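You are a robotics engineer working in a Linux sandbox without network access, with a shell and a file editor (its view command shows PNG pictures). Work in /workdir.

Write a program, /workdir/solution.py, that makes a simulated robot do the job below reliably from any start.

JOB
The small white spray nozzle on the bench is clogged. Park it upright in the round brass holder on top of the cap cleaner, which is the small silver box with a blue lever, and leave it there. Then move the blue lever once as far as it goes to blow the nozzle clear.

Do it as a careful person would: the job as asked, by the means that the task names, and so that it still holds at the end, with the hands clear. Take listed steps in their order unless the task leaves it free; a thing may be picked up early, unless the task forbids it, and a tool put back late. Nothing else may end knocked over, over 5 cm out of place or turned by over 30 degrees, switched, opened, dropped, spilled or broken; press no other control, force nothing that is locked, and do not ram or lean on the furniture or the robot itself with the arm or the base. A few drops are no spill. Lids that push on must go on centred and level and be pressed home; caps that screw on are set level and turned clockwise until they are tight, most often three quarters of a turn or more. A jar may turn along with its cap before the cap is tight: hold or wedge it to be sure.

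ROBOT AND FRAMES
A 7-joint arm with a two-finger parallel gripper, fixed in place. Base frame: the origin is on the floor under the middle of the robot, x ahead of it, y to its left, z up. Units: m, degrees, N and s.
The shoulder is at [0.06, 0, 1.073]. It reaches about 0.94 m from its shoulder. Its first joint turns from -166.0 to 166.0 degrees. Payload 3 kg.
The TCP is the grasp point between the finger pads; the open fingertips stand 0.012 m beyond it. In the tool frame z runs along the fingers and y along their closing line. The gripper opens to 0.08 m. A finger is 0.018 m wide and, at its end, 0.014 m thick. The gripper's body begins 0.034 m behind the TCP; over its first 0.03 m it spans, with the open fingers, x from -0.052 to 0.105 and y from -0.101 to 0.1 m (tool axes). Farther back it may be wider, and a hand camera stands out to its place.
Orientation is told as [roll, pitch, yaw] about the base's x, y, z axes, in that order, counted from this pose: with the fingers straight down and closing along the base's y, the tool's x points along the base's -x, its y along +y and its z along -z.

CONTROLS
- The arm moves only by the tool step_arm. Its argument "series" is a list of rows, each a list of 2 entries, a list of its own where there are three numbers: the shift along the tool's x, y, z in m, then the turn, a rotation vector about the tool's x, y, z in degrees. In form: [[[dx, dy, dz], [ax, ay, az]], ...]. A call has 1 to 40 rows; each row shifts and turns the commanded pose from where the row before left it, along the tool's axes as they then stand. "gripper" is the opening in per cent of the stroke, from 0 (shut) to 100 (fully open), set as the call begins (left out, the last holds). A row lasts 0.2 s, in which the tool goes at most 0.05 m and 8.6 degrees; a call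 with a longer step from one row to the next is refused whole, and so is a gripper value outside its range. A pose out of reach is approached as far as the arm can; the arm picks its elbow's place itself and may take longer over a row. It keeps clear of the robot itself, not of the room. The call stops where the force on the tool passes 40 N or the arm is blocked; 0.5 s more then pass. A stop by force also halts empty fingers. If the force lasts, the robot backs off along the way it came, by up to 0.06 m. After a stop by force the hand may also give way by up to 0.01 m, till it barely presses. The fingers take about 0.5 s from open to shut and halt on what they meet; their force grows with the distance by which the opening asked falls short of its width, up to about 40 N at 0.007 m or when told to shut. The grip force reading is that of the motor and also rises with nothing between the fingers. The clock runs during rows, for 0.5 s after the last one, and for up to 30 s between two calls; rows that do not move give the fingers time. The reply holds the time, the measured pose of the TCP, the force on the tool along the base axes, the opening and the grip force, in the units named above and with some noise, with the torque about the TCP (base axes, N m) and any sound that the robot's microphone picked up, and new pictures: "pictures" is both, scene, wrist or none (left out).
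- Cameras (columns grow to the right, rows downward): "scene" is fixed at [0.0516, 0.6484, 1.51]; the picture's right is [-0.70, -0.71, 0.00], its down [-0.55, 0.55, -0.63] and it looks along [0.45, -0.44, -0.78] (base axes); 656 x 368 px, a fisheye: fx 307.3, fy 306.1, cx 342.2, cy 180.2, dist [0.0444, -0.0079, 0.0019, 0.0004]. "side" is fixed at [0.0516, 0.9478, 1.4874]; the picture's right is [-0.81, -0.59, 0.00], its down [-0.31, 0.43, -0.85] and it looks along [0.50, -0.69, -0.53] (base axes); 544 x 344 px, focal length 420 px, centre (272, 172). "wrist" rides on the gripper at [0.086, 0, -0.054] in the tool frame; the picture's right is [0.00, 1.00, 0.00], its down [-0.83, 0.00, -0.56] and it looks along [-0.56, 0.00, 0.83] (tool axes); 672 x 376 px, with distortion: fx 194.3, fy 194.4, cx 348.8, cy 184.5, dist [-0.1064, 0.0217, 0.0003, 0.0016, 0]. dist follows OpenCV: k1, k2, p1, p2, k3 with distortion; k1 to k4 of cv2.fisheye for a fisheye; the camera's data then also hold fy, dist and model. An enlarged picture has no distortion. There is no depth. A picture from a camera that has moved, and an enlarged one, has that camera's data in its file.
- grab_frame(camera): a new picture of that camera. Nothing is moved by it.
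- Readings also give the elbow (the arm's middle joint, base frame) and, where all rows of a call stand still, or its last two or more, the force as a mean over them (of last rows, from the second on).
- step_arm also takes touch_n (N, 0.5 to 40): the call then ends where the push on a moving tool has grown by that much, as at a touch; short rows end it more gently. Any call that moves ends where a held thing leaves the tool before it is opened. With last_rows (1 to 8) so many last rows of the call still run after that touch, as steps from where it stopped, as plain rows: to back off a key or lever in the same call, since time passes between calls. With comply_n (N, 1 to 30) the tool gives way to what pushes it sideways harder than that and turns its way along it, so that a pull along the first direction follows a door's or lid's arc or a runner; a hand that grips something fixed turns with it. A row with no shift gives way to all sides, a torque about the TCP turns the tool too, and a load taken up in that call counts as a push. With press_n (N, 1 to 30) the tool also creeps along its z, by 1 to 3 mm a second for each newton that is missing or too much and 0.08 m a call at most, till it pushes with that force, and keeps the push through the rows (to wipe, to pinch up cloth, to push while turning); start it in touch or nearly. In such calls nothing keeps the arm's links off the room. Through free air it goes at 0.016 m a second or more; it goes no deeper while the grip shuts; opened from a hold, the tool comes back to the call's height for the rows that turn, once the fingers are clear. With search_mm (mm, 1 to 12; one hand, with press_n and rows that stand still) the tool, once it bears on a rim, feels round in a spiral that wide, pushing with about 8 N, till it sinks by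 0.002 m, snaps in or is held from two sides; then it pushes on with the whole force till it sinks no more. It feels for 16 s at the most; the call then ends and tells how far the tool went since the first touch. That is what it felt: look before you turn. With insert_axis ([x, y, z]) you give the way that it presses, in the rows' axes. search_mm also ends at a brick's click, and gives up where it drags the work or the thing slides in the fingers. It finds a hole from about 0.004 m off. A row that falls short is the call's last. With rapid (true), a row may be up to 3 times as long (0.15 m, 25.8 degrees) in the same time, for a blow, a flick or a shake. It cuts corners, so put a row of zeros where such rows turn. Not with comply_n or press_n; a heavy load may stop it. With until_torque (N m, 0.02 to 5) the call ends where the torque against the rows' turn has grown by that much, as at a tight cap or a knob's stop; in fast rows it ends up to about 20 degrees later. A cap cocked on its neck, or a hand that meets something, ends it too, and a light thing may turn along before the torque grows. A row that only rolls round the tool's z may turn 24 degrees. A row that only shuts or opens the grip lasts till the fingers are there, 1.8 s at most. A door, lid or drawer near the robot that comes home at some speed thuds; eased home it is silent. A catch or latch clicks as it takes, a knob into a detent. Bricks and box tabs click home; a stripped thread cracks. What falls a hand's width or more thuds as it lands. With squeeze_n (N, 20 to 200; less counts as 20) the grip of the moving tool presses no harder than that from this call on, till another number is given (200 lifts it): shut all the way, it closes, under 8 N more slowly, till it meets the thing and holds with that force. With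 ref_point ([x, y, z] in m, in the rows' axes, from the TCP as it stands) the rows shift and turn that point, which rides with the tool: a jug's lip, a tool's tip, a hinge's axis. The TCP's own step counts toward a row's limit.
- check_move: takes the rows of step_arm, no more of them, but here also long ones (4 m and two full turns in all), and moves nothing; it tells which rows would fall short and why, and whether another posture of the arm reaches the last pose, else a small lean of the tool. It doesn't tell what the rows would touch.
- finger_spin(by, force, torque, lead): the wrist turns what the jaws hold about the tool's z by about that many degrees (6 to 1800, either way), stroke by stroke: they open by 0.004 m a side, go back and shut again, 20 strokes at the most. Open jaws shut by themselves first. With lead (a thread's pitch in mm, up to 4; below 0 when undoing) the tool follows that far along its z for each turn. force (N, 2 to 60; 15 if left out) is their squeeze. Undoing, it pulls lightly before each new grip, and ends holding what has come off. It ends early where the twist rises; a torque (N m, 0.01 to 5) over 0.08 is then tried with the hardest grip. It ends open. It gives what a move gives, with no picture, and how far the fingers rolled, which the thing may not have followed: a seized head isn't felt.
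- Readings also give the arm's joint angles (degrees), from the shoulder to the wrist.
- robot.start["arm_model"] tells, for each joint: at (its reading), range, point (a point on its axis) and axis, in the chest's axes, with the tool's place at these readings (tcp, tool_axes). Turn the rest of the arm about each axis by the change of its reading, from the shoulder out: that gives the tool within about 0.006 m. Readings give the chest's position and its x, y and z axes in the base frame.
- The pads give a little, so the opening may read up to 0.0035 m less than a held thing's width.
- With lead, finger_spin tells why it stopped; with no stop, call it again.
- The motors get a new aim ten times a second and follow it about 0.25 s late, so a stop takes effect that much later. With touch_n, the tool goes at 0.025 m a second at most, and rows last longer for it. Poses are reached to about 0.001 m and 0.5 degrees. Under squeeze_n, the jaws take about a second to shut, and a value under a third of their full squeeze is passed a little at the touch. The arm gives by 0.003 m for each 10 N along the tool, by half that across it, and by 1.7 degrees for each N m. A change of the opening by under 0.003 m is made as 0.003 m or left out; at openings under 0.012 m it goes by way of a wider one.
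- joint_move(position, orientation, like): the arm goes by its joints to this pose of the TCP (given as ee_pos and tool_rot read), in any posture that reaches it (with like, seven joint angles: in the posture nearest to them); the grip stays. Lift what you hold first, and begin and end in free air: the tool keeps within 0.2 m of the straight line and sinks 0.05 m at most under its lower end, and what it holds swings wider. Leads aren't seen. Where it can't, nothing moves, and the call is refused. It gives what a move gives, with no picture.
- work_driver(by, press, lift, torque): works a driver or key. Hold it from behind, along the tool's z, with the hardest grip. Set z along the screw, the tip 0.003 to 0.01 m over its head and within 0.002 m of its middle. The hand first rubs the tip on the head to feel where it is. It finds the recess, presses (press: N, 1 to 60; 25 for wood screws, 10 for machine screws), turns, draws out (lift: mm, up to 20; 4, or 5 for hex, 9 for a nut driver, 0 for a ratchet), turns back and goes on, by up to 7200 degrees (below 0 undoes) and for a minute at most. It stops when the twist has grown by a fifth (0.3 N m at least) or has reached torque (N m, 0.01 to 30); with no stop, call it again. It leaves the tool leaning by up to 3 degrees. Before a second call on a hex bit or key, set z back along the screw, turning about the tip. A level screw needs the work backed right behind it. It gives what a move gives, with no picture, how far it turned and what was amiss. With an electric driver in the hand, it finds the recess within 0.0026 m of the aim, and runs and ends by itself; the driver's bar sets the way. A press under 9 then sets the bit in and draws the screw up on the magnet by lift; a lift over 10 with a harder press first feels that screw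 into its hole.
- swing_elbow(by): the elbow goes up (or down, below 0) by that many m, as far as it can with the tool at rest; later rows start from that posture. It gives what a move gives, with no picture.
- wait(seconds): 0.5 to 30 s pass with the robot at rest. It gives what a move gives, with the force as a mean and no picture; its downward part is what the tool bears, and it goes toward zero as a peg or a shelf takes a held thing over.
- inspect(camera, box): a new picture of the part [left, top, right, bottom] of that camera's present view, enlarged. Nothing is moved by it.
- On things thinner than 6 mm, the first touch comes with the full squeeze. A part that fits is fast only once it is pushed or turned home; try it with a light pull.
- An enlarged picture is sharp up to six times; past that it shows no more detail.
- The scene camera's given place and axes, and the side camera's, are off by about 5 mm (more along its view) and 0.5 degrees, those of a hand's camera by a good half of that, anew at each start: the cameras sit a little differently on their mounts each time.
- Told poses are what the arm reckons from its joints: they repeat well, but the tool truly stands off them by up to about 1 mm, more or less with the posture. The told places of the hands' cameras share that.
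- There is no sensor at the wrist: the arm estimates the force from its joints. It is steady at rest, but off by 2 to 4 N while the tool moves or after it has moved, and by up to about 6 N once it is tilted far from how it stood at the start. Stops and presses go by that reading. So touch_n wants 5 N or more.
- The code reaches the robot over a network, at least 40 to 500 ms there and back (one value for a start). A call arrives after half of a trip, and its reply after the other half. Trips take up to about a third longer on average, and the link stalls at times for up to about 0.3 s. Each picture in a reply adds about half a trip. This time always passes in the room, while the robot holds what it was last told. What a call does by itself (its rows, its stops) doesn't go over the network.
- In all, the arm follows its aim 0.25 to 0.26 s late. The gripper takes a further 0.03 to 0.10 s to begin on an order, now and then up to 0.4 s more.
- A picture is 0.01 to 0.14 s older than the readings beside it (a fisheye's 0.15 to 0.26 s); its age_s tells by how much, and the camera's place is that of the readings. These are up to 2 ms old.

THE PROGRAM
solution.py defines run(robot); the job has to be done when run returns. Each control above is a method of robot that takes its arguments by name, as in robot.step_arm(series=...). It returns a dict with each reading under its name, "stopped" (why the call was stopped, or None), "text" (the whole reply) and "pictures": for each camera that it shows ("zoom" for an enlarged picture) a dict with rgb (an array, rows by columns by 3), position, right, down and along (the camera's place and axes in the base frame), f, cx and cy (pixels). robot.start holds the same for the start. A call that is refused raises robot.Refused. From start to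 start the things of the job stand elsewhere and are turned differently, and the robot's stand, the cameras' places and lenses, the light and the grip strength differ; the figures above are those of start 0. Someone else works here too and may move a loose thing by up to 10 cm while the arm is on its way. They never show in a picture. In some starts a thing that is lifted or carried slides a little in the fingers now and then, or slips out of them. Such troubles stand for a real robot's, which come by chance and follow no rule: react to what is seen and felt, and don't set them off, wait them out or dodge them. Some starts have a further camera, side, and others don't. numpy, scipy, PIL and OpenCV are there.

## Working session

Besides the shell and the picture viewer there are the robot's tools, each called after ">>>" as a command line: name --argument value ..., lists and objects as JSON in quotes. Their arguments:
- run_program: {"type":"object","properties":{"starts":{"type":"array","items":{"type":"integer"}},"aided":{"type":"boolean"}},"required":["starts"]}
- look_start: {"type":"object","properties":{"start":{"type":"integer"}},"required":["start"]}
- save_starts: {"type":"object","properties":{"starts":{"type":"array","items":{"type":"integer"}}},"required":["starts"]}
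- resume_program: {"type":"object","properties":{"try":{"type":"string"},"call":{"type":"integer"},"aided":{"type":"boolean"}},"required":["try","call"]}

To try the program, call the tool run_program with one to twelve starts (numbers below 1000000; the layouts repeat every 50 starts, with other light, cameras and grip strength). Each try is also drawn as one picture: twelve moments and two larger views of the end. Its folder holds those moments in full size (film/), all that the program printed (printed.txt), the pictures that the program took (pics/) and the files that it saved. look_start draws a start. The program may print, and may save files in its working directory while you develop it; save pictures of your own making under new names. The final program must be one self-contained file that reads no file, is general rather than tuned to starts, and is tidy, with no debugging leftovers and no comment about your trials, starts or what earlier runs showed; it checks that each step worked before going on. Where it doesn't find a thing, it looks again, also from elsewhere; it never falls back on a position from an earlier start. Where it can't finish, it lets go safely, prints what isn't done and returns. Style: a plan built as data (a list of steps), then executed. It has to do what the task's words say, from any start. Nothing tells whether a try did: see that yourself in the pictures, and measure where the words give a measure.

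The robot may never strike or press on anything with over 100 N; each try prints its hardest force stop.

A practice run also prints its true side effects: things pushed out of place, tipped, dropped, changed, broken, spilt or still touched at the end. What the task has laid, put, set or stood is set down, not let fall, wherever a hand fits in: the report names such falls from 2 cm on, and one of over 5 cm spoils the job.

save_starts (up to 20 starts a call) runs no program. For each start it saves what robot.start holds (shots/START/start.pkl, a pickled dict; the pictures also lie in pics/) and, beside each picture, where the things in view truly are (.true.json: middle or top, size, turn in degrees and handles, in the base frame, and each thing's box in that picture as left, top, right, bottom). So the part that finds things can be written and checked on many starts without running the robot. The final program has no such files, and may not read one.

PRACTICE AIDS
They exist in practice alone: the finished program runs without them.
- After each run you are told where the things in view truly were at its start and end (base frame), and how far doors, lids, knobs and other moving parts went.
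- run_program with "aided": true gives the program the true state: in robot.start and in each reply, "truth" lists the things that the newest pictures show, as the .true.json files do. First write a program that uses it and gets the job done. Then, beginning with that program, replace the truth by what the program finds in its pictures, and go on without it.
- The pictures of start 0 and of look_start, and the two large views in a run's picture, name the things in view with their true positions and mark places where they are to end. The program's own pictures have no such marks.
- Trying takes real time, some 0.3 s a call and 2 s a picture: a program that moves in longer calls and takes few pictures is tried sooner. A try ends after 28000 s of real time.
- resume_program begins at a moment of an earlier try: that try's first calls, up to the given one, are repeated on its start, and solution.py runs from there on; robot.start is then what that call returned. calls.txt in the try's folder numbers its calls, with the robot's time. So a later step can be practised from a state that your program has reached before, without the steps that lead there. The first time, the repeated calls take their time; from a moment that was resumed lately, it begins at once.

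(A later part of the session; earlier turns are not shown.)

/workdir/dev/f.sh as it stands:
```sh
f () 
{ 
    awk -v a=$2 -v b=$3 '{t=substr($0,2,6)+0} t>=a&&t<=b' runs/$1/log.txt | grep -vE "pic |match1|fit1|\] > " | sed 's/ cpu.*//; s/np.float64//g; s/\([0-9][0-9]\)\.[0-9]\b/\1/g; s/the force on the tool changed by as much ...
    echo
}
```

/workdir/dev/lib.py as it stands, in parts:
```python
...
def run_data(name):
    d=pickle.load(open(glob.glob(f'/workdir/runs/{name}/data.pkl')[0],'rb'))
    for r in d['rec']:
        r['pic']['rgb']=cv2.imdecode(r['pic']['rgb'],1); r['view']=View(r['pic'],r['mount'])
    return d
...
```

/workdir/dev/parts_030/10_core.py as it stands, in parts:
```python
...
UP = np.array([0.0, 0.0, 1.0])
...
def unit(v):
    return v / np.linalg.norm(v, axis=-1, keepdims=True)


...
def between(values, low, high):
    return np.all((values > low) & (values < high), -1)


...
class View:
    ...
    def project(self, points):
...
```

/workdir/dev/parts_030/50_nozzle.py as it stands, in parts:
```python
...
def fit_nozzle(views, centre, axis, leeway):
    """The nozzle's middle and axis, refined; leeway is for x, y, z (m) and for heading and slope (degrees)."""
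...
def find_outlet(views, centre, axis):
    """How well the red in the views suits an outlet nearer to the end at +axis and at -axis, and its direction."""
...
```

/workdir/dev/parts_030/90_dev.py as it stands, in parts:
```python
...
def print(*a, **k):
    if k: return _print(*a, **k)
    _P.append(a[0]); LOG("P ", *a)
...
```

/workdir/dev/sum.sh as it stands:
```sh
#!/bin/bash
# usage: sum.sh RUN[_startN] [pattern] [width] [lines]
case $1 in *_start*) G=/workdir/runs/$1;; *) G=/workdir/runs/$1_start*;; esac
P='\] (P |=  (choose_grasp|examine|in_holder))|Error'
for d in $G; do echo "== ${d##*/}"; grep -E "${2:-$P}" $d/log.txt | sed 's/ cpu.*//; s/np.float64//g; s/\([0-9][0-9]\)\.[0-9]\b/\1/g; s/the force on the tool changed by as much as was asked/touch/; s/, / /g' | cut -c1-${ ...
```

>>> run_program --starts '[328,329,318,307,335,305,304,321,338,312,319,326]'

```text
start 328: the program ran to its end; ended at 540 s after 275 calls; force stops 0; side effects: none; picture: runs/030_start328/film.png
truly, at the start (base frame, m): clogged nozzle middle [0.379, -0.708, 0.887], turned -47.0 degrees; cap cleaner spigot top [0.37, -0.59, 0.944], turned 90.0 degrees; cap cleaner air lever middle [0.314, -0.597, 0.977], turned to -0.0 degrees (shut 0.0, open 35.0); ink bottle cap middle [0.59, -0.43, 1.021], turned -180.0 degrees; ink bottle cap middle [0.67, -0.43, 1.021], turned -180.0 degrees; ink bottle middle [0.59, -0.43, 0.947], turned -180.0 degrees; ink bottle middle [0.67, -0.43, 0.947], turned -180.0 degrees
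truly, at the end (base frame, m): clogged nozzle middle [0.372, -0.59, 0.951], turned -61.0 degrees; cap cleaner spigot top [0.37, -0.59, 0.944], turned 90.0 degrees; cap cleaner air lever middle [0.314, -0.597, 0.977], turned to -0.0 degrees (shut 0.0, open 35.0); ink bottle cap middle [0.59, -0.43, 1.021], turned -180.0 degrees; ink bottle middle [0.59, -0.43, 0.947], turned -180.0 degrees; ink bottle cap middle [0.67, -0.43, 1.021], turned -180.0 degrees; clogged caps dish middle [0.17, -0.531, 0.888], turned -180.0 degrees; ink mixer cup middle [0.61, -0.63, 0.975], slid to -0.0 (shut 0.0, open 0.005); ink bottle middle [0.67, -0.43, 0.947], turned -180.0 degrees; ink mixer switch middle [0.64, -0.541, 0.906], turned to -0.0 degrees (shut 0.0, open 50.0)
truly, parts that move: cap cleaner air lever turns from 0 (shut) to 35 (open) degrees: -0 at the start, -0 to 35 on the way, -0 at the end; ink mixer cup slides from 0 (shut) to 5 (open) mm: -0 at the start, -0 to -0 on the way, -0 at the end; ink mixer switch turns from 0 (shut) to 50 (open) degrees: -0 at the start, -0 to -0 on the way, -0 at the end; compressor switch turns from 0 (shut) to 50 (open) degrees: -0 at the start, -0 to -0 on the way, -0 at the end; compressor drain valve turns from 0 (shut) to 90 (open) degrees: 0 at the start, 0 to 0 on the way, 0 at the end; black tint pump slides from 0 (shut) to 13 (open) mm: -0 at the start, -0 to -0 on the way, -0 at the end; blue tint pump slides from 0 (shut) to 13 (open) mm: -0 at the start, -0 to -0 on the way, -0 at the end; right aerosol bench drawer slides from 0 (shut) to 360 (open) mm: 0 at the start, 0 to 0 on the way, 0 at the end
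540.0 2 s been moved once to its stop.

start 329: the program ran to its end; ended at 302 s after 147 calls; force stops 0; side effects: none; picture: runs/030_start329/film.png
truly, at the start (base frame, m): clogged nozzle middle [0.11, 0.692, 0.887], turned -76.0 degrees; cap cleaner spigot top [0.368, 0.537, 0.944], turned -135.0 degrees; cap cleaner air lever middle [0.412, 0.503, 0.977], turned to -0.0 degrees (shut 0.0, open 35.0); clogged caps dish middle [0.38, 0.327, 0.888], turned -45.0 degrees; compressor switch middle [0.747, 0.28, 1.059], turned to -0.0 degrees (shut 0.0, open 50.0)
truly, at the end (base frame, m): clogged nozzle middle [0.367, 0.537, 0.951], turned -71.0 degrees; cap cleaner spigot top [0.368, 0.537, 0.944], turned -135.0 degrees; cap cleaner air lever middle [0.412, 0.503, 0.977], turned to -0.0 degrees (shut 0.0, open 35.0); ink bottle cap middle [0.099, 0.58, 1.021], turned -45.0 degrees; ink bottle middle [0.099, 0.58, 0.947], turned -45.0 degrees; ink bottle cap middle [0.042, 0.636, 1.021], turned -45.0 degrees; clogged caps dish middle [0.38, 0.327, 0.888], turned -45.0 degrees; ink mixer cup middle [0.226, 0.735, 0.975], slid to -0.0 (shut 0.0, open 0.005); ink bottle middle [0.042, 0.636, 0.947], turned -45.0 degrees; ink mixer switch middle [0.142, 0.694, 0.906], turned to -0.0 degrees (shut 0.0, open 50.0)
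truly, parts that move: cap cleaner air lever turns from 0 (shut) to 35 (open) degrees: -0 at the start, -0 to 35 on the way, -0 at the end; compressor switch turns from 0 (shut) to 50 (open) degrees: -0 at the start, -0 to -0 on the way, -0 at the end; ink mixer cup slides from 0 (shut) to 5 (open) mm: -0 at the start, -0 to -0 on the way, -0 at the end; ink mixer switch turns from 0 (shut) to 50 (open) degrees: -0 at the start, -0 to -0 on the way, -0 at the end; compressor drain valve turns from 0 (shut) to 90 (open) degrees: 0 at the start, 0 to 0 on the way, 0 at the end; black tint pump slides from 0 (shut) to 13 (open) mm: -0 at the start, -0 to -0 on the way, -0 at the end; blue tint pump slides from 0 (shut) to 13 (open) mm: -0 at the start, -0 to -0 on the way, -0 at the end; yellow tint pump slides from 0 (shut) to 13 (open) mm: -0 at the start, -0 to -0 on the way, -0 at the end
302.3 1 s been moved once to its stop.

start 318: the program ran to its end; ended at 277 s after 137 calls; force stops 0; side effects: none; picture: runs/030_start318/film.png
truly, at the start (base frame, m): clogged nozzle middle [0.192, 0.668, 0.887], turned 55.0 degrees; cap cleaner spigot top [0.403, 0.573, 0.944], turned -135.0 degrees; cap cleaner air lever middle [0.447, 0.538, 0.977], turned to -0.0 degrees (shut 0.0, open 35.0); ink bottle cap middle [0.134, 0.615, 1.021], turned -45.0 degrees; ink bottle cap middle [0.078, 0.672, 1.021], turned -45.0 degrees; ink bottle middle [0.134, 0.615, 0.947], turned -45.0 degrees; ink bottle middle [0.078, 0.672, 0.947], turned -45.0 degrees; stirring stick middle [-0.067, 0.81, 0.988], turned -45.0 degrees
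truly, at the end (base frame, m): clogged nozzle middle [0.403, 0.574, 0.951], turned 14.0 degrees; cap cleaner spigot top [0.403, 0.573, 0.944], turned -135.0 degrees; cap cleaner air lever middle [0.447, 0.538, 0.977], turned to -0.0 degrees (shut 0.0, open 35.0); ink bottle cap middle [0.134, 0.615, 1.021], turned -45.0 degrees; ink bottle middle [0.134, 0.615, 0.947], turned -45.0 degrees; ink bottle cap middle [0.078, 0.672, 1.021], turned -45.0 degrees; clogged caps dish middle [0.423, 0.311, 0.888], turned -45.0 degrees; ink mixer cup middle [0.261, 0.771, 0.975], slid to -0.0 (shut 0.0, open 0.005); ink bottle middle [0.078, 0.672, 0.947], turned -45.0 degrees; ink mixer switch middle [0.178, 0.729, 0.906], turned to -0.0 degrees (shut 0.0, open 50.0)
truly, parts that move: cap cleaner air lever turns from 0 (shut) to 35 (open) degrees: -0 at the start, -0 to 35 on the way, -0 at the end; ink mixer cup slides from 0 (shut) to 5 (open) mm: -0 at the start, -0 to -0 on the way, -0 at the end; ink mixer switch turns from 0 (shut) to 50 (open) degrees: -0 at the start, -0 to -0 on the way, -0 at the end; compressor switch turns from 0 (shut) to 50 (open) degrees: -0 at the start, -0 to -0 on the way, -0 at the end; compressor drain valve turns from 0 (shut) to 90 (open) degrees: 0 at the start, 0 to 0 on the way, 0 at the end; right aerosol bench drawer slides from 0 (shut) to 360 (open) mm: 0 at the start, 0 to 0 on the way, 0 at the end; middle aerosol bench drawer slides from 0 (shut) to 360 (open) mm: 0 at the start, 0 to 0 on the way, 0 at the end
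277.3 1 s been moved once to its stop.

start 307: the program ran to its end; ended at 314 s after 128 calls; force stops 0; side effects: none; picture: runs/030_start307/film.png
truly, at the start (base frame, m): clogged nozzle middle [0.013, 0.672, 0.887], turned -28.0 degrees; cap cleaner spigot top [0.368, 0.537, 0.944], turned -135.0 degrees; cap cleaner air lever middle [0.412, 0.503, 0.977], turned to -0.0 degrees (shut 0.0, open 35.0); clogged caps dish middle [0.349, 0.358, 0.888], turned -45.0 degrees; compressor switch middle [0.747, 0.28, 1.059], turned to -0.0 degrees (shut 0.0, open 50.0); compressor drain valve middle [0.731, 0.236, 0.949], turned to 0.0 degrees (shut 0.0, open 90.0)
truly, at the end (base frame, m): clogged nozzle middle [0.367, 0.538, 0.951], turned -3.0 degrees; cap cleaner spigot top [0.368, 0.537, 0.944], turned -135.0 degrees; cap cleaner air lever middle [0.412, 0.503, 0.977], turned to -0.0 degrees (shut 0.0, open 35.0); ink bottle cap middle [0.099, 0.58, 1.021], turned -45.0 degrees; clogged caps dish middle [0.349, 0.358, 0.888], turned -45.0 degrees; ink bottle middle [0.099, 0.58, 0.947], turned -45.0 degrees; ink bottle cap middle [0.042, 0.636, 1.021], turned -45.0 degrees; ink mixer cup middle [0.226, 0.735, 0.975], slid to -0.0 (shut 0.0, open 0.005); ink bottle middle [0.042, 0.636, 0.947], turned -45.0 degrees; ink mixer switch middle [0.142, 0.694, 0.906], turned to -0.0 degrees (shut 0.0, open 50.0)
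truly, parts that move: cap cleaner air lever turns from 0 (shut) to 35 (open) degrees: -0 at the start, -0 to 35 on the way, -0 at the end; compressor switch turns from 0 (shut) to 50 (open) degrees: -0 at the start, -0 to -0 on the way, -0 at the end; compressor drain valve turns from 0 (shut) to 90 (open) degrees: 0 at the start, 0 to 0 on the way, 0 at the end; ink mixer cup slides from 0 (shut) to 5 (open) mm: -0 at the start, -0 to -0 on the way, -0 at the end; ink mixer switch turns from 0 (shut) to 50 (open) degrees: -0 at the start, -0 to -0 on the way, -0 at the end; black tint pump slides from 0 (shut) to 13 (open) mm: -0 at the start, -0 to -0 on the way, -0 at the end; blue tint pump slides from 0 (shut) to 13 (open) mm: -0 at the start, -0 to -0 on the way, -0 at the end; yellow tint pump slides from 0 (shut) to 13 (open) mm: -0 at the start, -0 to -0 on the way, -0 at the end
313.4 0 s been moved once to its stop.

start 335: the program ran to its end; ended at 167 s after 86 calls; force stops 0; side effects: none; picture: runs/030_start335/film.png
truly, at the start (base frame, m): clogged nozzle middle [0.383, 0.257, 0.887], turned -51.0 degrees; cap cleaner spigot top [0.59, 0.12, 0.944], turned 180.0 degrees; cap cleaner air lever middle [0.597, 0.064, 0.977], turned to -0.0 degrees (shut 0.0, open 35.0); ink bottle cap middle [0.43, 0.34, 1.021], turned -90.0 degrees; ink bottle cap middle [0.43, 0.42, 1.021], turned -90.0 degrees; ink bottle middle [0.43, 0.34, 0.947], turned -90.0 degrees; ink bottle middle [0.43, 0.42, 0.947], turned -90.0 degrees; ink mixer cup middle [0.63, 0.36, 0.975], slid to -0.0 (shut 0.0, open 0.005); ink mixer switch middle [0.542, 0.39, 0.906], turned to -0.0 degrees (shut 0.0, open 50.0); stirring stick middle [0.425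, 0.62, 0.988], turned -90.0 degrees; stirring stick middle [0.475, 0.62, 0.988], turned -90.0 degrees
truly, at the end (base frame, m): clogged nozzle middle [0.589, 0.119, 0.951], turned -95.0 degrees; cap cleaner spigot top [0.59, 0.12, 0.944], turned 180.0 degrees; cap cleaner air lever middle [0.597, 0.064, 0.977], turned to -0.0 degrees (shut 0.0, open 35.0); ink bottle cap middle [0.43, 0.34, 1.021], turned -90.0 degrees; ink bottle middle [0.43, 0.34, 0.947], turned -90.0 degrees; ink bottle cap middle [0.43, 0.42, 1.021], turned -90.0 degrees; ink mixer cup middle [0.63, 0.36, 0.975], slid to -0.0 (shut 0.0, open 0.005); ink bottle middle [0.43, 0.42, 0.947], turned -90.0 degrees; clogged caps dish middle [0.45, -0.141, 0.888], turned -90.0 degrees; ink mixer switch middle [0.542, 0.39, 0.906], turned to -0.0 degrees (shut 0.0, open 50.0)
truly, parts that move: cap cleaner air lever turns from 0 (shut) to 35 (open) degrees: -0 at the start, -0 to 35 on the way, -0 at the end; ink mixer cup slides from 0 (shut) to 5 (open) mm: -0 at the start, -0 to -0 on the way, -0 at the end; ink mixer switch turns from 0 (shut) to 50 (open) degrees: -0 at the start, -0 to -0 on the way, -0 at the end; black tint pump slides from 0 (shut) to 13 (open) mm: -0 at the start, -0 to -0 on the way, -0 at the end; compressor switch turns from 0 (shut) to 50 (open) degrees: -0 at the start, -0 to -0 on the way, -0 at the end; compressor drain valve turns from 0 (shut) to 90 (open) degrees: 0 at the start, 0 to 0 on the way, 0 at the end; yellow tint pump slides from 0 (shut) to 13 (open) mm: -0 at the start, -0 to -0 on the way, -0 at the end
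167.4 0 s been moved once to its stop.

start 305: the program ran to its end; ended at 231 s after 129 calls; force stops 0; side effects: none; picture: runs/030_start305/film.png
truly, at the start (base frame, m): clogged nozzle middle [0.242, 0.624, 0.887], turned 160.0 degrees; cap cleaner spigot top [0.33, 0.59, 0.944], turned -90.0 degrees; cap cleaner air lever middle [0.386, 0.597, 0.977], turned to -0.0 degrees (shut 0.0, open 35.0)
truly, at the end (base frame, m): clogged nozzle middle [0.33, 0.59, 0.951], turned -148.0 degrees; cap cleaner spigot top [0.33, 0.59, 0.944], turned -90.0 degrees; cap cleaner air lever middle [0.386, 0.597, 0.977], turned to -0.0 degrees (shut 0.0, open 35.0); ink bottle cap middle [0.11, 0.43, 1.021], turned 0.0 degrees; ink bottle middle [0.11, 0.43, 0.947], turned 0.0 degrees; ink bottle cap middle [0.03, 0.43, 1.021], turned 0.0 degrees; ink mixer cup middle [0.09, 0.63, 0.975], slid to -0.0 (shut 0.0, open 0.005); ink bottle middle [0.03, 0.43, 0.947], turned 0.0 degrees; ink mixer switch middle [0.06, 0.541, 0.906], turned to -0.0 degrees (shut 0.0, open 50.0); clogged caps dish middle [0.635, 0.45, 0.888], turned 0.0 degrees
truly, parts that move: cap cleaner air lever turns from 0 (shut) to 35 (open) degrees: -0 at the start, -0 to 35 on the way, -0 at the end; ink mixer cup slides from 0 (shut) to 5 (open) mm: -0 at the start, -0 to -0 on the way, -0 at the end; ink mixer switch turns from 0 (shut) to 50 (open) degrees: -0 at the start, -0 to -0 on the way, -0 at the end; compressor switch turns from 0 (shut) to 50 (open) degrees: -0 at the start, -0 to -0 on the way, -0 at the end; compressor drain valve turns from 0 (shut) to 90 (open) degrees: 0 at the start, 0 to 0 on the way, 0 at the end; black tint pump slides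 from 0 (shut) to 13 (open) mm: -0 at the start, -0 to -0 on the way, -0 at the end; right aerosol bench drawer slides from 0 (shut) to 360 (open) mm: 0 at the start, 0 to 0 on the way, 0 at the end
231.1 0 s been moved once to its stop.

start 304: the program ran to its end; ended at 338 s after 180 calls; force stops 0; side effects: none; picture: runs/030_start304/film.png
truly, at the start (base frame, m): clogged nozzle middle [0.167, 0.622, 0.887], turned 4.0 degrees; cap cleaner spigot top [0.297, 0.537, 0.944], turned -135.0 degrees; cap cleaner air lever middle [0.341, 0.503, 0.977], turned to -0.0 degrees (shut 0.0, open 35.0); ink bottle cap middle [0.028, 0.58, 1.021], turned -45.0 degrees; ink bottle cap middle [-0.028, 0.636, 1.021], turned -45.0 degrees; ink bottle middle [0.028, 0.58, 0.947], turned -45.0 degrees; ink mixer cup middle [0.156, 0.735, 0.975], slid to -0.0 (shut 0.0, open 0.005)
truly, at the end (base frame, m): clogged nozzle middle [0.296, 0.538, 0.951], turned -28.0 degrees; cap cleaner spigot top [0.297, 0.537, 0.944], turned -135.0 degrees; cap cleaner air lever middle [0.341, 0.503, 0.977], turned to -0.0 degrees (shut 0.0, open 35.0); ink bottle cap middle [0.028, 0.58, 1.021], turned -45.0 degrees; ink bottle middle [0.028, 0.58, 0.947], turned -45.0 degrees; ink bottle cap middle [-0.028, 0.636, 1.021], turned -45.0 degrees; clogged caps dish middle [0.363, 0.321, 0.888], turned -45.0 degrees; ink mixer cup middle [0.156, 0.735, 0.975], slid to -0.0 (shut 0.0, open 0.005); ink bottle middle [-0.028, 0.636, 0.947], turned -45.0 degrees; ink mixer switch middle [0.072, 0.694, 0.906], turned to -0.0 degrees (shut 0.0, open 50.0)
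truly, parts that move: cap cleaner air lever turns from 0 (shut) to 35 (open) degrees: -0 at the start, -0 to 35 on the way, -0 at the end; ink mixer cup slides from 0 (shut) to 5 (open) mm: -0 at the start, -0 to -0 on the way, -0 at the end; ink mixer switch turns from 0 (shut) to 50 (open) degrees: -0 at the start, -0 to -0 on the way, -0 at the end; compressor switch turns from 0 (shut) to 50 (open) degrees: -0 at the start, -0 to -0 on the way, -0 at the end; compressor drain valve turns from 0 (shut) to 90 (open) degrees: 0 at the start, 0 to 0 on the way, 0 at the end; black tint pump slides from 0 (shut) to 13 (open) mm: -0 at the start, -0 to -0 on the way, -0 at the end; yellow tint pump slides from 0 (shut) to 13 (open) mm: -0 at the start, -0 to -0 on the way, -0 at the end; right aerosol bench drawer slides from 0 (shut) to 360 (open) mm: 0 at the start, 0 to 0 on the way, 0 at the end
338.3 1 s been moved once to its stop.

start 321: the program ran to its end; ended at 223 s after 115 calls; force stops 0; side effects: none; picture: runs/030_start321/film.png
truly, at the start (base frame, m): clogged nozzle middle [0.508, 0.083, 0.887], turned 105.0 degrees; cap cleaner spigot top [0.59, 0.07, 0.944], turned -180.0 degrees; cap cleaner air lever middle [0.597, 0.014, 0.977], turned to -0.0 degrees (shut 0.0, open 35.0); ink bottle cap middle [0.43, 0.29, 1.021], turned -90.0 degrees; ink bottle middle [0.43, 0.29, 0.947], turned -90.0 degrees; ink bottle cap middle [0.43, 0.37, 1.021], turned -90.0 degrees; clogged caps dish middle [0.45, -0.188, 0.888], turned -90.0 degrees; ink mixer cup middle [0.63, 0.31, 0.975], slid to -0.0 (shut 0.0, open 0.005); ink bottle middle [0.43, 0.37, 0.947], turned -90.0 degrees; ink mixer switch middle [0.541, 0.34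, 0.906], turned to -0.0 degrees (shut 0.0, open 50.0)
truly, at the end (base frame, m): clogged nozzle middle [0.59, 0.071, 0.951], turned -119.0 degrees; cap cleaner spigot top [0.59, 0.07, 0.944], turned -180.0 degrees; cap cleaner air lever middle [0.597, 0.014, 0.977], turned to -0.0 degrees (shut 0.0, open 35.0); ink bottle cap middle [0.43, 0.29, 1.021], turned -90.0 degrees; ink bottle middle [0.43, 0.29, 0.947], turned -90.0 degrees; ink bottle cap middle [0.43, 0.37, 1.021], turned -90.0 degrees; ink mixer cup middle [0.63, 0.31, 0.975], slid to -0.0 (shut 0.0, open 0.005); ink bottle middle [0.43, 0.37, 0.947], turned -90.0 degrees; clogged caps dish middle [0.45, -0.188, 0.888], turned -90.0 degrees; ink mixer switch middle [0.541, 0.34, 0.906], turned to -0.0 degrees (shut 0.0, open 50.0)
truly, parts that move: cap cleaner air lever turns from 0 (shut) to 35 (open) degrees: -0 at the start, -0 to 35 on the way, -0 at the end; ink mixer cup slides from 0 (shut) to 5 (open) mm: -0 at the start, -0 to -0 on the way, -0 at the end; ink mixer switch turns from 0 (shut) to 50 (open) degrees: -0 at the start, -0 to -0 on the way, -0 at the end; compressor switch turns from 0 (shut) to 50 (open) degrees: -0 at the start, -0 to -0 on the way, -0 at the end; compressor drain valve turns from 0 (shut) to 90 (open) degrees: 0 at the start, 0 to 0 on the way, 0 at the end; black tint pump slides from 0 (shut) to 13 (open) mm: -0 at the start, -0 to -0 on the way, -0 at the end; blue tint pump slides from 0 (shut) to 13 (open) mm: -0 at the start, -0 to -0 on the way, -0 at the end; yellow tint pump slides from 0 (shut) to 13 (open) mm: -0 at the start, -0 to -0 on the way, -0 at the end
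222.8 1 s been moved once to its stop.

start 338: the program ran to its end; ended at 162 s after 84 calls; force stops 0; side effects: none; picture: runs/030_start338/film.png
truly, at the start (base frame, m): clogged nozzle middle [0.445, 0.383, 0.887], turned 71.0 degrees; cap cleaner spigot top [0.368, 0.537, 0.944], turned -135.0 degrees; cap cleaner air lever middle [0.412, 0.503, 0.977], turned to -0.0 degrees (shut 0.0, open 35.0); clogged caps dish middle [0.444, 0.263, 0.888], turned -45.0 degrees; compressor switch middle [0.747, 0.28, 1.059], turned to -0.0 degrees (shut 0.0, open 50.0)
truly, at the end (base frame, m): clogged nozzle middle [0.367, 0.537, 0.951], turned 56.0 degrees; cap cleaner spigot top [0.368, 0.537, 0.944], turned -135.0 degrees; cap cleaner air lever middle [0.412, 0.503, 0.977], turned to -0.0 degrees (shut 0.0, open 35.0); ink bottle cap middle [0.099, 0.58, 1.021], turned -45.0 degrees; ink bottle middle [0.099, 0.58, 0.947], turned -45.0 degrees; ink bottle cap middle [0.042, 0.636, 1.021], turned -45.0 degrees; ink mixer cup middle [0.226, 0.735, 0.975], slid to -0.0 (shut 0.0, open 0.005); ink bottle middle [0.042, 0.636, 0.947], turned -45.0 degrees; clogged caps dish middle [0.444, 0.263, 0.888], turned -45.0 degrees; ink mixer switch middle [0.142, 0.694, 0.906], turned to -0.0 degrees (shut 0.0, open 50.0)
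truly, parts that move: cap cleaner air lever turns from 0 (shut) to 35 (open) degrees: -0 at the start, -0 to 35 on the way, -0 at the end; compressor switch turns from 0 (shut) to 50 (open) degrees: -0 at the start, -0 to -0 on the way, -0 at the end; ink mixer cup slides from 0 (shut) to 5 (open) mm: -0 at the start, -0 to -0 on the way, -0 at the end; ink mixer switch turns from 0 (shut) to 50 (open) degrees: -0 at the start, -0 to -0 on the way, -0 at the end; compressor drain valve turns from 0 (shut) to 90 (open) degrees: 0 at the start, 0 to 0 on the way, 0 at the end; right aerosol bench drawer slides from 0 (shut) to 360 (open) mm: 0 at the start, 0 to 0 on the way, 0 at the end
162.1 0 s been moved once to its stop.

start 312: the program ran to its end; ended at 211 s after 112 calls; force stops 0; side effects: none; picture: runs/030_start312/film.png
truly, at the start (base frame, m): clogged nozzle middle [0.255, 0.485, 0.887], turned 77.0 degrees; cap cleaner spigot top [0.403, 0.573, 0.944], turned -135.0 degrees; cap cleaner air lever middle [0.448, 0.538, 0.977], turned to -0.0 degrees (shut 0.0, open 35.0); ink bottle cap middle [0.134, 0.615, 1.021], turned -45.0 degrees; clogged caps dish middle [0.481, 0.297, 0.888], turned -45.0 degrees; ink bottle middle [0.134, 0.615, 0.947], turned -45.0 degrees; ink mixer cup middle [0.262, 0.771, 0.975], slid to -0.0 (shut 0.0, open 0.005)
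truly, at the end (base frame, m): clogged nozzle middle [0.402, 0.572, 0.951], turned 72.0 degrees; cap cleaner spigot top [0.403, 0.573, 0.944], turned -135.0 degrees; cap cleaner air lever middle [0.448, 0.538, 0.977], turned to -0.0 degrees (shut 0.0, open 35.0); ink bottle cap middle [0.134, 0.615, 1.021], turned -45.0 degrees; ink bottle middle [0.134, 0.615, 0.947], turned -45.0 degrees; ink bottle cap middle [0.078, 0.672, 1.021], turned -45.0 degrees; ink mixer cup middle [0.262, 0.771, 0.975], slid to -0.0 (shut 0.0, open 0.005); ink bottle middle [0.078, 0.672, 0.947], turned -45.0 degrees; clogged caps dish middle [0.481, 0.297, 0.888], turned -45.0 degrees; ink mixer switch middle [0.178, 0.729, 0.906], turned to -0.0 degrees (shut 0.0, open 50.0)
truly, parts that move: cap cleaner air lever turns from 0 (shut) to 35 (open) degrees: -0 at the start, -0 to 35 on the way, -0 at the end; ink mixer cup slides from 0 (shut) to 5 (open) mm: -0 at the start, -0 to -0 on the way, -0 at the end; ink mixer switch turns from 0 (shut) to 50 (open) degrees: -0 at the start, -0 to -0 on the way, -0 at the end; compressor switch turns from 0 (shut) to 50 (open) degrees: -0 at the start, -0 to -0 on the way, -0 at the end; compressor drain valve turns from 0 (shut) to 90 (open) degrees: 0 at the start, 0 to 0 on the way, 0 at the end; black tint pump slides from 0 (shut) to 13 (open) mm: -0 at the start, -0 to -0 on the way, -0 at the end; right aerosol bench drawer slides from 0 (shut) to 360 (open) mm: 0 at the start, 0 to 0 on the way, 0 at the end
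211.2 1 s been moved once to its stop.

start 319: the program ran to its end; ended at 208 s after 112 calls; force stops 0; side effects: none; picture: runs/030_start319/film.png
truly, at the start (base frame, m): clogged nozzle middle [0.469, 0.286, 0.887], turned -99.0 degrees; cap cleaner spigot top [0.403, 0.502, 0.944], turned -135.0 degrees; cap cleaner air lever middle [0.448, 0.467, 0.977], turned to -0.0 degrees (shut 0.0, open 35.0); ink bottle cap middle [0.134, 0.544, 1.021], turned -45.0 degrees; ink bottle cap middle [0.078, 0.601, 1.021], turned -45.0 degrees; ink bottle middle [0.134, 0.544, 0.947], turned -45.0 degrees; ink bottle middle [0.078, 0.601, 0.947], turned -45.0 degrees
truly, at the end (base frame, m): clogged nozzle middle [0.402, 0.502, 0.951], turned -148.0 degrees; cap cleaner spigot top [0.403, 0.502, 0.944], turned -135.0 degrees; cap cleaner air lever middle [0.448, 0.467, 0.977], turned to -0.0 degrees (shut 0.0, open 35.0); ink bottle cap middle [0.134, 0.544, 1.021], turned -45.0 degrees; ink bottle middle [0.134, 0.544, 0.947], turned -45.0 degrees; ink bottle cap middle [0.078, 0.601, 1.021], turned -45.0 degrees; ink mixer cup middle [0.262, 0.7, 0.975], slid to -0.0 (shut 0.0, open 0.005); ink bottle middle [0.078, 0.601, 0.947], turned -45.0 degrees; ink mixer switch middle [0.178, 0.659, 0.906], turned to -0.0 degrees (shut 0.0, open 50.0)
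truly, parts that move: cap cleaner air lever turns from 0 (shut) to 35 (open) degrees: -0 at the start, -0 to 35 on the way, -0 at the end; ink mixer cup slides from 0 (shut) to 5 (open) mm: -0 at the start, -0 to -0 on the way, -0 at the end; ink mixer switch turns from 0 (shut) to 50 (open) degrees: -0 at the start, -0 to -0 on the way, -0 at the end; compressor switch turns from 0 (shut) to 50 (open) degrees: -0 at the start, -0 to -0 on the way, -0 at the end; compressor drain valve turns from 0 (shut) to 90 (open) degrees: 0 at the start, 0 to 0 on the way, 0 at the end; black tint pump slides from 0 (shut) to 13 (open) mm: -0 at the start, -0 to -0 on the way, -0 at the end; yellow tint pump slides from 0 (shut) to 13 (open) mm: -0 at the start, -0 to -0 on the way, -0 at the end; right aerosol bench drawer slides from 0 (shut) to 360 (open) mm: 0 at the start, 0 to 0 on the way, 0 at the end
207.5 1 s been moved once to its stop.

start 326: the program ran to its end; ended at 174 s after 86 calls; force stops 0; side effects: none; picture: runs/030_start326/film.png
truly, at the start (base frame, m): clogged nozzle middle [0.506, 0.294, 0.887], turned 92.0 degrees; cap cleaner spigot top [0.64, 0.12, 0.944], turned 180.0 degrees; cap cleaner air lever middle [0.647, 0.064, 0.977], turned to -0.0 degrees (shut 0.0, open 35.0); compressor switch middle [0.726, -0.33, 1.059], turned to -0.0 degrees (shut 0.0, open 50.0); clogged caps dish middle [0.5, -0.117, 0.888], turned -90.0 degrees
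truly, at the end (base frame, m): clogged nozzle middle [0.639, 0.12, 0.951], turned -116.0 degrees; cap cleaner spigot top [0.64, 0.12, 0.944], turned 180.0 degrees; cap cleaner air lever middle [0.647, 0.064, 0.977], turned to -0.0 degrees (shut 0.0, open 35.0); ink bottle cap middle [0.48, 0.34, 1.021], turned -90.0 degrees; ink bottle middle [0.48, 0.34, 0.947], turned -90.0 degrees; ink bottle cap middle [0.48, 0.42, 1.021], turned -90.0 degrees; ink mixer cup middle [0.68, 0.36, 0.975], slid to -0.0 (shut 0.0, open 0.005); clogged caps dish middle [0.5, -0.117, 0.888], turned -90.0 degrees; ink bottle middle [0.48, 0.42, 0.947], turned -90.0 degrees; ink mixer switch middle [0.592, 0.39, 0.906], turned to -0.0 degrees (shut 0.0, open 50.0)
truly, parts that move: cap cleaner air lever turns from 0 (shut) to 35 (open) degrees: -0 at the start, -0 to 35 on the way, -0 at the end; compressor switch turns from 0 (shut) to 50 (open) degrees: -0 at the start, -0 to -0 on the way, -0 at the end; ink mixer cup slides from 0 (shut) to 5 (open) mm: -0 at the start, -0 to -0 on the way, -0 at the end; ink mixer switch turns from 0 (shut) to 50 (open) degrees: -0 at the start, -0 to -0 on the way, -0 at the end; compressor drain valve turns from 0 (shut) to 90 (open) degrees: 0 at the start, 0 to 0 on the way, 0 at the end; black tint pump slides from 0 (shut) to 13 (open) mm: -0 at the start, -0 to -0 on the way, -0 at the end; yellow tint pump slides from 0 (shut) to 13 (open) mm: -0 at the start, -0 to -0 on the way, -0 at the end; right aerosol bench drawer slides from 0 (shut) to 360 (open) mm: 0 at the start, 0 to 0 on the way, 0 at the end
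174.3 0 s been moved once to its stop.
```

```bash
cd /workdir; dev/sum.sh 030 '\] (P  C|> drag|=  (choose_grasp|examine))|Error|passed|40 N|heard' 130 26
```

```text
== 030_start304
[  71] =  examine ([-151 -33 11] ([-151 -32 7.4] [-0.0 -0.0 1.0]))
[  71] =  choose_grasp (([-151 -32 20] 335 -28) 1 'gap' 26 'room' 14 0.61)
[ 103] =  choose_grasp (([-151 -32 20] 335 -28) 1 'gap' 26 'room' 14 0.57)
[ 125] P  Could not stand the nozzle where it can be taken: the nozzle is no longer where it was.
[ 135] =  examine ([-151 -32 7.4] None)
[ 160] =  examine ([-101 51 11] ([-102 50 7.5] [0.0 0.0 1.0]))
[ 160] =  choose_grasp (([-102 50 19] 335 10) 1 'gap' 26 'room' 10 0.76)
[ 189] =  choose_grasp (([-102 50 19] 335 10) 1 'gap' 26 'room' 10 0.76)
[ 249] =  examine ([-29 -150 9.2] ([-29 -150 7.4] [-0.0 0.0 1.0]))
[ 249] =  choose_grasp (([-29 -150 20] 45 35) 0 'gap' 26 'room' 38 0.02)
[ 308]    call 167 22 {'touch_n': 12} [0.3004 0.4625 0.996] [0.2 -0.3 44] F [4.3 2.2 5.3] gap 0.0 [4.1 1.1 58 129 -1.2 49 18] stop
== 030_start305
[  69] =  examine ([-88 34 11] ([-87 34 7.4] [0.0 0.0 1.0]))
[  69] =  choose_grasp (([-90 20 19] 350 10) 1 'gap' 54 'room' 14 0.8)
[  95] =  choose_grasp (([-90 34 19] 345 10) 1 'gap' 26 'room' 14 0.68)
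[ 150] =  examine ([-27 -148 6.8] ([-27 -148 7.4] [-0.0 -0.0 1.0]))
[ 150] =  choose_grasp (([-27 -148 20] 30 35) 0 'gap' 26 'room' 41 0.02)
[ 204]    call 115 23 {'touch_n': 12} [0.3852 0.5404 0.9948] [0.0 0.1 89] F [0.5 2.0 2.9] gap 0.0 [58 18 0.9 105 -0.5 56 -30] stop
== 030_start307
[  93] =  examine ([-345 -160 11] ([-344 -157 7.4] [0.0 -0.0 1.0]))
[  93] =  choose_grasp (([-353 -182 19] 340 10) 1 'gap' 80 'room' 5.5 1.41)
[ 144] =  choose_grasp (([-349 -130 19] 10 10) 1 'gap' 80 'room' 6.4 1.34)
[ 214] =  examine ([-50 -149 6.4] ([-50 -149 7.5] [-0.0 0.0 1.0]))
[ 214] =  choose_grasp (([-50 -149 20] 30 35) 0 'gap' 26 'room' 25 0.02)
[ 278]    call 114 23 {'touch_n': 12} [0.3712 0.4619 0.9954] [-0.1 0.1 44] F [2.9 1.6 3.4] gap 0.0 [37 6.9 19 122 -3.0 51 13] stop
== 030_start312
[  78] =  examine ([-41 -168 11] ([-42 -166 6.9] [0.0 0.0 1.0]))
[  78] =  choose_grasp (([-42 -166 19] 45 35) 0 'gap' 26 'room' 29 0.02)
[  86] P  Could not pick up the nozzle: the nozzle is no longer where it was.
[  94] =  examine ([-42 -166 6.9] None)
[ 120] =  examine ([37 -181 11] ([38 -180 7.2] [0.0 -0.0 1.0]))
[ 120] =  choose_grasp (([38 -180 20] 45 35) 0 'gap' 26 'room' 67 0.02)
[ 178]    call 98 23 {'touch_n': 12} [0.4068 0.4978 0.9958] [0.0 -0.6 44] F [1.1 1.7 3.6] gap 0.0 [37 14 19 111 -6.2 53 14] stoppe
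== 030_start318
[  86] =  examine ([-214 -79 11] ([-215 -82 7.2] [0.0 0.0 1.0]))
[  86] =  choose_grasp (([-190 -94 19] 70 -20) 1 'gap' 80 'room' -3.3 4.81)
[ 127] =  choose_grasp (([-189 -75 18] 285 -10) 1 'gap' 80 'room' 3.1 1.58)
[ 164] P  Could not stand the nozzle where it can be taken: the nozzle slipped out of the fingers.
[ 190] =  examine ([-76 -69 7.5] ([-93 -67 7.0] [0.0 -0.0 1.0]))
[ 190] =  examine ([-74 -95 7.5] ([-93 -67 7.0] [0.0 -0.0 1.0]))
[ 190] =  choose_grasp (([-93 -67 19] 85 25) 0 'gap' 26 'room' 19 0.22)
[ 243]    call 122 22 {'touch_n': 12} [0.4067 0.4975 0.995] [-0.2 -0.2 44] F [2.4 1.5 2.8] gap 0.0 [66 14 -11 111 3.3 54 8.1] stop
== 030_start319
[  72] =  examine ([199 -105 11] ([199 -104 6.6] [-0.0 -0.0 1.0]))
[  72] =  choose_grasp (([199 -104 19] 40 35) 0 'gap' 26 'room' 42 0.02)
[  79] P  Could not pick up the nozzle: the nozzle is no longer where it was.
[  85] =  examine ([199 -104 6.6] None)
[ 116] =  examine ([189 -50 11] ([192 -51 7.5] [-0.0 -0.0 1.0]))
[ 116] =  choose_grasp (([192 -51 20] 105 35) 0 'gap' 26 'room' 35 0.02)
[ 177]    call 98 23 {'touch_n': 12} [0.4076 0.4271 0.9949] [0.1 -0.3 44] F [1.1 2.7 3.2] gap 0.0 [34 5.6 16 123 -1.9 50 7.6] stop
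== 030_start321
[  77] =  examine ([-13 -80 11] ([-12 -81 7.5] [0.0 -0.0 1.0]))
[  77] =  choose_grasp (([-12 -81 20] 70 35) 0 'gap' 26 'room' 29 0.01)
[  90] P  Could not pick up the nozzle: the nozzle is no longer where it was.
[ 100] =  examine ([-12 -81 7.5] None)
[ 129] =  examine ([-89 -123 11] ([-87 -122 7.2] [0.0 -0.0 1.0]))
[ 129] =  choose_grasp (([-87 -122 20] 270 35) 0 'gap' 26 'room' 24 0.03)
[ 191]    call 101 22 {'touch_n': 12} [0.5397 0.0134 0.9953] [0.0 -0.1 -0.2] F [1.8 1.9 4.4] gap 0.0 [2.6 -5.9 -1.0 137 -0.2 48 2.
== 030_start326
[  84] =  examine ([-172 -134 11] ([-172 -135 6.3] [-0.0 0.0 1.0]))
[  84] =  choose_grasp (([-148 -146 19] 245 35) 0 'gap' 80 'room' 16 0.49)
[ 147]    call 74 22 {'touch_n': 12} [0.5911 0.0636 0.9948] [0.2 0.1 -0.5] F [3.3 0.6 3.2] gap 0.0 [-92 -27 94 125 32 57 -15] stop
== 030_start328
[  72] =  examine ([-10 119 11] ([-9.3 118 7.6] [0.0 0.0 1.0]))
[  72] =  choose_grasp (([15 130 18] 110 0) 1 'gap' 80 'room' 8.3 1.32)
[ 139] =  choose_grasp (([15 130 18] 110 0) 1 'gap' 80 'room' 8.3 1.32)
[ 211] =  examine ([-9.2 -152 6.4] ([-9.2 -152 7.2] [-0.0 0.0 1.0]))
[ 211] =  choose_grasp (([-9.2 -152 20] 45 35) 0 'gap' 26 'room' 57 0.02)
[ 228] P  Could not park the nozzle in the holder: the nozzle slipped out of the fingers.
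[ 239] =  examine ([-24 -85 7.5] None)
[ 271] =  examine ([-23 -121 11] ([-21 -121 7.2] [-0.0 0.0 1.0]))
[ 271] =  choose_grasp (([-21 -121 20] 45 35) 0 'gap' 26 'room' 48 0.01)
[ 283] P  Could not park the nozzle in the holder: the nozzle slipped out of the fingers.
[ 306] =  examine ([-20 -77 7.5] ([-21 -101 8.4] [0.0 0.0 -1.0]))
[ 306] =  choose_grasp (([-21 -101 20] 45 47) 2 'gap' 26 'room' 32 0.82)
[ 353] =  examine ([-39 -177 10] ([-38 -176 6.9] [0.76 0.65 0.01]))
[ 353] =  choose_grasp (([-40 -178 16] 41 40) 1 'gap' 26 'room' 21 0.53)
[ 396] =  examine ([-38 -147 9.1] ([-39 -146 7.7] [0.0 -0.0 -1.0]))
[ 396] =  choose_grasp (([-39 -146 20] 60 47) 2 'gap' 26 'room' 28 0.82)
[ 427] =  examine ([-39 -177 11] ([-31 -175 6.7] [0.8 0.6 -0.0]))
[ 427] =  choose_grasp (([-34 -177 15] 37 40) 1 'gap' 26 'room' 25 0.51)
[ 465] =  examine ([-36 -147 9.3] ([-34 -148 7.4] [0.0 -0.0 1.0]))
[ 465] =  choose_grasp (([-34 -148 20] 45 35) 0 'gap' 26 'room' 32 0.02)
[ 510]    call 261 22 {'touch_n': 12} [0.3146 -0.5395 0.9958] [-0.1 0.1 -90] F [-0.5 -2.6 4.8] gap 0.0 [-32 15 -33 113 10 54 18] s
== 030_start329
[  81] =  examine ([-295 -75 11] ([-291 -74 6.6] [0.0 0.0 1.0]))
[  81] =  choose_grasp (([-318 -76 18] 95 -10) 1 'gap' 80 'room' 8.8 1.2)
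[ 113] =  choose_grasp (([-318 -76 17] 95 0) 1 'gap' 80 'room' 7.7 1.26)
[ 134] P  Could not stand the nozzle where it can be taken: stopped in row 13: touch.
[ 151] =  examine ([-291 -74 6.6] ([-291 -74 6.8] [0.0 -0.0 1.0]))
[ 151] =  choose_grasp (([-314 -61 17] 240 0) 1 'gap' 80 'room' 8.0 1.25)
[ 208] =  examine ([-29 -148 7.1] ([-29 -148 6.8] [0.0 0.0 1.0]))
[ 208] =  choose_grasp (([-29 -148 19] 45 35) 0 'gap' 26 'room' 37 0.02)
[ 267]    call 132 22 {'touch_n': 12} [0.3719 0.4631 0.9956] [-0.2 0.1 45] F [3.1 3.6 3.1] gap 0.0 [46 6.8 9.8 121 -1.7 51 12] sto
== 030_start335
[  73] =  examine ([-135 -208 11] ([-135 -207 7.5] [-0.0 0.0 1.0]))
[  73] =  choose_grasp (([-135 -207 20] 90 35) 0 'gap' 26 'room' 26 0.03)
[ 137]    call 72 22 {'touch_n': 12} [0.5402 0.0643 0.9948] [-0.4 -0.3 -0.7] F [1.2 -1.3 5.8] gap 0.0 [-0.1 -5.2 7.8 136 0.4 48 8.
== 030_start338
[  77] =  examine ([164 -50 11] ([164 -52 6.9] [0.0 0.0 1.0]))
[  77] =  choose_grasp (([164 -52 19] 60 40) 0 'gap' 26 'room' 18 0.1)
[ 132]    call 70 22 {'touch_n': 12} [0.3721 0.4624 0.9955] [0.2 -0.5 44] F [1.5 1.4 5.2] gap 0.0 [71 6.6 -15 122 2.4 50 9.7] stop
```

```bash
cd /workdir; . dev/f.sh; f 030_start329 113 140; f 030_start328 306 396 | grep -E "find_outlet|find_pose|check_load|touch|check_place" | cut -c1-170;  f 030_start328 222 228; f 030_start328 278 283; f 030_start318 158 164
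```

```text
[ 113]    call 62 8 {} [0.2412 0.6153 1.0728] [-0.1 -15 150] F [1.0 1.4 1.0] gap 0.08 [45 16 27 100 8.4 62 -82] 
[ 113] =  find_dish ([158 -139 -0.7] (314.7591766985807) None array([  0.3803   0.3273   0.8804 314.7592]))
[ 113] =  choose_grasp (([-318 -76 17] 95 0) 1 'gap' 80 'room' 7.7 1.26)
[ 113] =  way (([-318 -76 29] 95 0) 'room' [80 11] [11] 'z' [191 174 164 160 92 80 29])
[ 129]    call 65 16 {} [0.1061 0.7164 0.9621] [0.2 4.0 -130] F [1.5 2.1 2.0] gap 0.08 [59 39 35 85 -28 60 -127] 
[ 132]    call 66 14 {'touch_n': 9} [0.0917 0.7105 0.9168] [0.3 0.7 -129] F [1.1 -0.7 0.6] gap 0.08 [60 43 35 85 -28 59 -127] stopped in row 13: touch
[ 134]    call 67 6 {} [0.0974 0.7133 0.936] [-0.3 1.7 -130] F [0.7 0.9 0.4] gap 0.08 [59 42 35 85 -27 59 -127] 
[ 134] !  take stopped in row 13: touch
[ 134] !  present_nozzle stopped in row 13: touch
[ 134] P  Could not stand the nozzle where it can be taken: stopped in row 13: touch
[ 134] =  way (([-297 -71 130] 330 18) 'room' [11 32] [12] 'z' [54 82 139 151 156 136 130])
[ 138]    call 69 9 {'touch_n': 9} [0.1091 0.7132 0.9634] [0.2 2.2 -130] F [2.2 1.6 -0.4] gap 0.08 [59 40 36 84 -27 62 -129] 

[ 306] =  find_outlet {1: (0.6 [-0.4 -0.9 -0.0]) -1: (0.72 [-0.5 -0.9 -0.0])}
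[ 310] =  check_place ([-0.0 -0.9 -0.3] '')
[ 316]    call 154 8 {'touch_n': 7} [0.3923 -0.4883 0.9013] [-0.2 47 45] F [0.0 0.7 -0.3] gap 0.0259 [-48 24 3.7 116 -60 59 -48] 
[ 320] =  check_load ([-9.0 0.2 9.2] '')
[ 328]    call 160 16 {'touch_n': 6} [0.4012 -0.4197 0.8952] [0.1 -27 40] F [-1.5 -0.1 3.0] gap 0.0133 [-81 18 25 125 28 45 -119] stopped in row 14: touch
[ 339] =  find_pose [([-38 -176 4.8] [0.0 0.0 1.0] 0.37 '') ([-38 -176 6.9] [0.76 0.65 0.01] 0.83 '')]
[ 339] =  find_outlet {1: (0.01 [-0.0 0.0 -1.0]) -1: (0.01 [-0.1 0.1 -1.0])}
[ 347] =  find_outlet {1: (0.0 None) -1: (0.0 None)}
[ 353] =  find_outlet {1: (0.02 [0.1 -0.1 -1.0]) -1: (0.03 [-0.1 0.2 -1.0])}
[ 358] =  check_place ([-0.4 -0.6 -0.0] '')
[ 361]    call 179 9 {'touch_n': 7} [0.4111 -0.4116 0.8967] [-0.3 39 40] F [0.2 -0.1 0.6] gap 0.0255 [-52 19 13 122 -52 60 -43] 
[ 365] =  check_load ([-4.5 0.6 9.1] '')
[ 377]    call 185 16 {'touch_n': 6} [0.4012 -0.4399 0.8955] [-0.3 -28 -19] F [-0.6 -1.1 1.6] gap 0.0137 [-58 13 9.2 135 60 12 -86] stopped in row 15: touch
[ 387] =  find_pose [([-39 -146 7.7] [-0.0 0.0 1.0] 0.84 '') ([-39 -146 7.3] [-0.25 0.97 0.01] 0.55 '')]
[ 387] =  find_outlet {1: (0.18 [1.0 0.2 0.0]) -1: (0.32 [0.9 -0.4 0.0])}
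[ 222]    call 91 8 {'touch_n': 7} [0.3801 -0.4374 0.9001] [0.0 35 45] F [-0.2 -0.1 1.2] gap 0.0255 [-67 17 23 126 -55 53 -50] 
[ 224]    call 92 7 {'gripper': 0.0 'squeeze_n': 30} [0.3801 -0.4374 0.9001] [0.0 35 45] F [-0.2 -0.1 1.3] gap 0.0133 [-67 17 23 126 -55 53 -50] 
[ 226]    call 93 6 {} [0.3801 -0.4373 0.9118] [0.0 35 45] F [0.6 0.4 -1.4] gap 0.0133 [-68 15 23 126 -54 54 -51] 
[ 226] =  check_load ([-7.0 0.2 9.7] '')
[ 226] =  way (([0.4 0.6 97] 46 35) 'room' [58 13] [13] 'z' [31 53 53 63 106 106 97])

[ 278]    call 128 9 {'touch_n': 7} [0.3931 -0.4674 0.9012] [0.2 35 45] F [-0.1 0.1 0.0] gap 0.0259 [-50 20 3.6 120 -49 50 -55] 
[ 280]    call 129 7 {'gripper': 0.0 'squeeze_n': 30} [0.3931 -0.4673 0.9012] [0.2 35 45] F [-0.2 -0.1 0.1] gap 0.0137 [-50 20 3.7 120 -49 50 -55] 
[ 282]    call 130 6 {} [0.3934 -0.4676 0.9131] [0.2 35 45] F [0.0 -0.3 -0.9] gap 0.0137 [-50 18 3.8 120 -48 51 -56] 
[ 282] =  check_load ([-7.3 0.3 11] '')
[ 282] =  way (([-0.2 0.2 98] 46 35) 'room' [49 11] [11] 'z' [32 55 55 80 107 107 98])

[ 158]    call 74 6 {} [0.2164 0.6527 0.9116] [-0.2 -10 59] F [0.2 0.3 -3.9] gap 0.0135 [77 27 -1.0 107 -4.6 35 20] 
[ 158] =  check_load ([0.9 -0.2 12] '')
[ 158] =  way (([-30 -150 31] 285 -10) 'room' [6.9 60] [8.1] 'z' [30 44 49 49 45 56 31])
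[ 162]    call 77 10 {'touch_n': 9} [0.2443 0.6358 0.9258] [-0.1 -8.7 51] F [-0.7 0.5 -3.2] gap 0.0135 [77 25 -2.9 107 -3.6 38 25] 
```

```bash
cd /workdir/dev; cat > t_sign.py <<'E'
from lib import *
from multiprocessing import Pool
def one(name):
    d=run_data(name); out=[]; rnd=np.random.default_rng(0)
    for i,r in enumerate(d['rec']):
        t=r['truth']; v=r['view']
        if r['tag']!='examine' or not t or t.get('tilt') not in (0,180): continue
        c=np.array(t['centre'],float); 
        if c[2]>0.9 or c[2]<.88: continue
        p=v.project(c)
        if not between(p,v.size*.3,v.size*.7): continue
        s=1 if t['tilt']==0 else -1
        c=c+(0,0,.001)
        c0=c+rnd.normal(0,(.0006,.0006,.001))
        o=find_outlet([v],c0,UP)
        if max(o[0].match,o[1].match)<.15: continue
        face=unit(v.eye-c)@max(o,key=lambda x:x.match).out
        c1,_,sh=fit_nozzle([v],c0,UP,(.002,.002,.002,1,.01))
        o1=find_outlet([v],c1,UP)
        out.append((name,i,s,round(face,2),round(s*(o[0].match-o[1].match),2),round(s*(o1[0].match-o1[1].match),2),round(sh,2)))
    return out
names=[p.split('/')[-2] for p in sorted(glob.glob('/workdir/runs/02[25-9]_*/data.pkl'))]
with Pool(8) as P: R=sum(P.map(one,names),[])
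A=np.array([r[2:] for r in R])
for lo,hi in ((-1,.3),(.3,.55),(.55,.75),(.75,1)):
    for s in (1,-1):
        m=(A[:,1]>=lo)&(A[:,1]<hi)&(A[:,0]==s)
        if m.any(): print(lo,hi,s,m.sum(),'plain',np.percentile(A[m,2],(0,10,50)),'refit',np.percentile(A[m,3],(0,10,50)))
E
nproc; timeout 550 python3 t_sign.py
```

```text
2
-1 0.3 1 97 plain [-0.16 -0.07  0.03] refit [-0.21  -0.004  0.06 ]
-1 0.3 -1 12 plain [-0.04  -0.025  0.06 ] refit [-0.04   0.002  0.055]
0.3 0.55 1 14 plain [-0.32  -0.131  0.11 ] refit [0.11  0.113 0.22 ]
0.3 0.55 -1 1 plain [0.09 0.09 0.09] refit [0.27 0.27 0.27]
0.55 0.75 1 28 plain [0.11  0.157 0.295] refit [0.18  0.207 0.325]
0.55 0.75 -1 6 plain [0.24  0.255 0.325] refit [0.2   0.245 0.305]
0.75 1 1 10 plain [-0.22   0.005  0.25 ] refit [-0.25   0.191  0.29 ]
0.75 1 -1 2 plain [0.36  0.363 0.375] refit [0.3   0.302 0.31 ]
```

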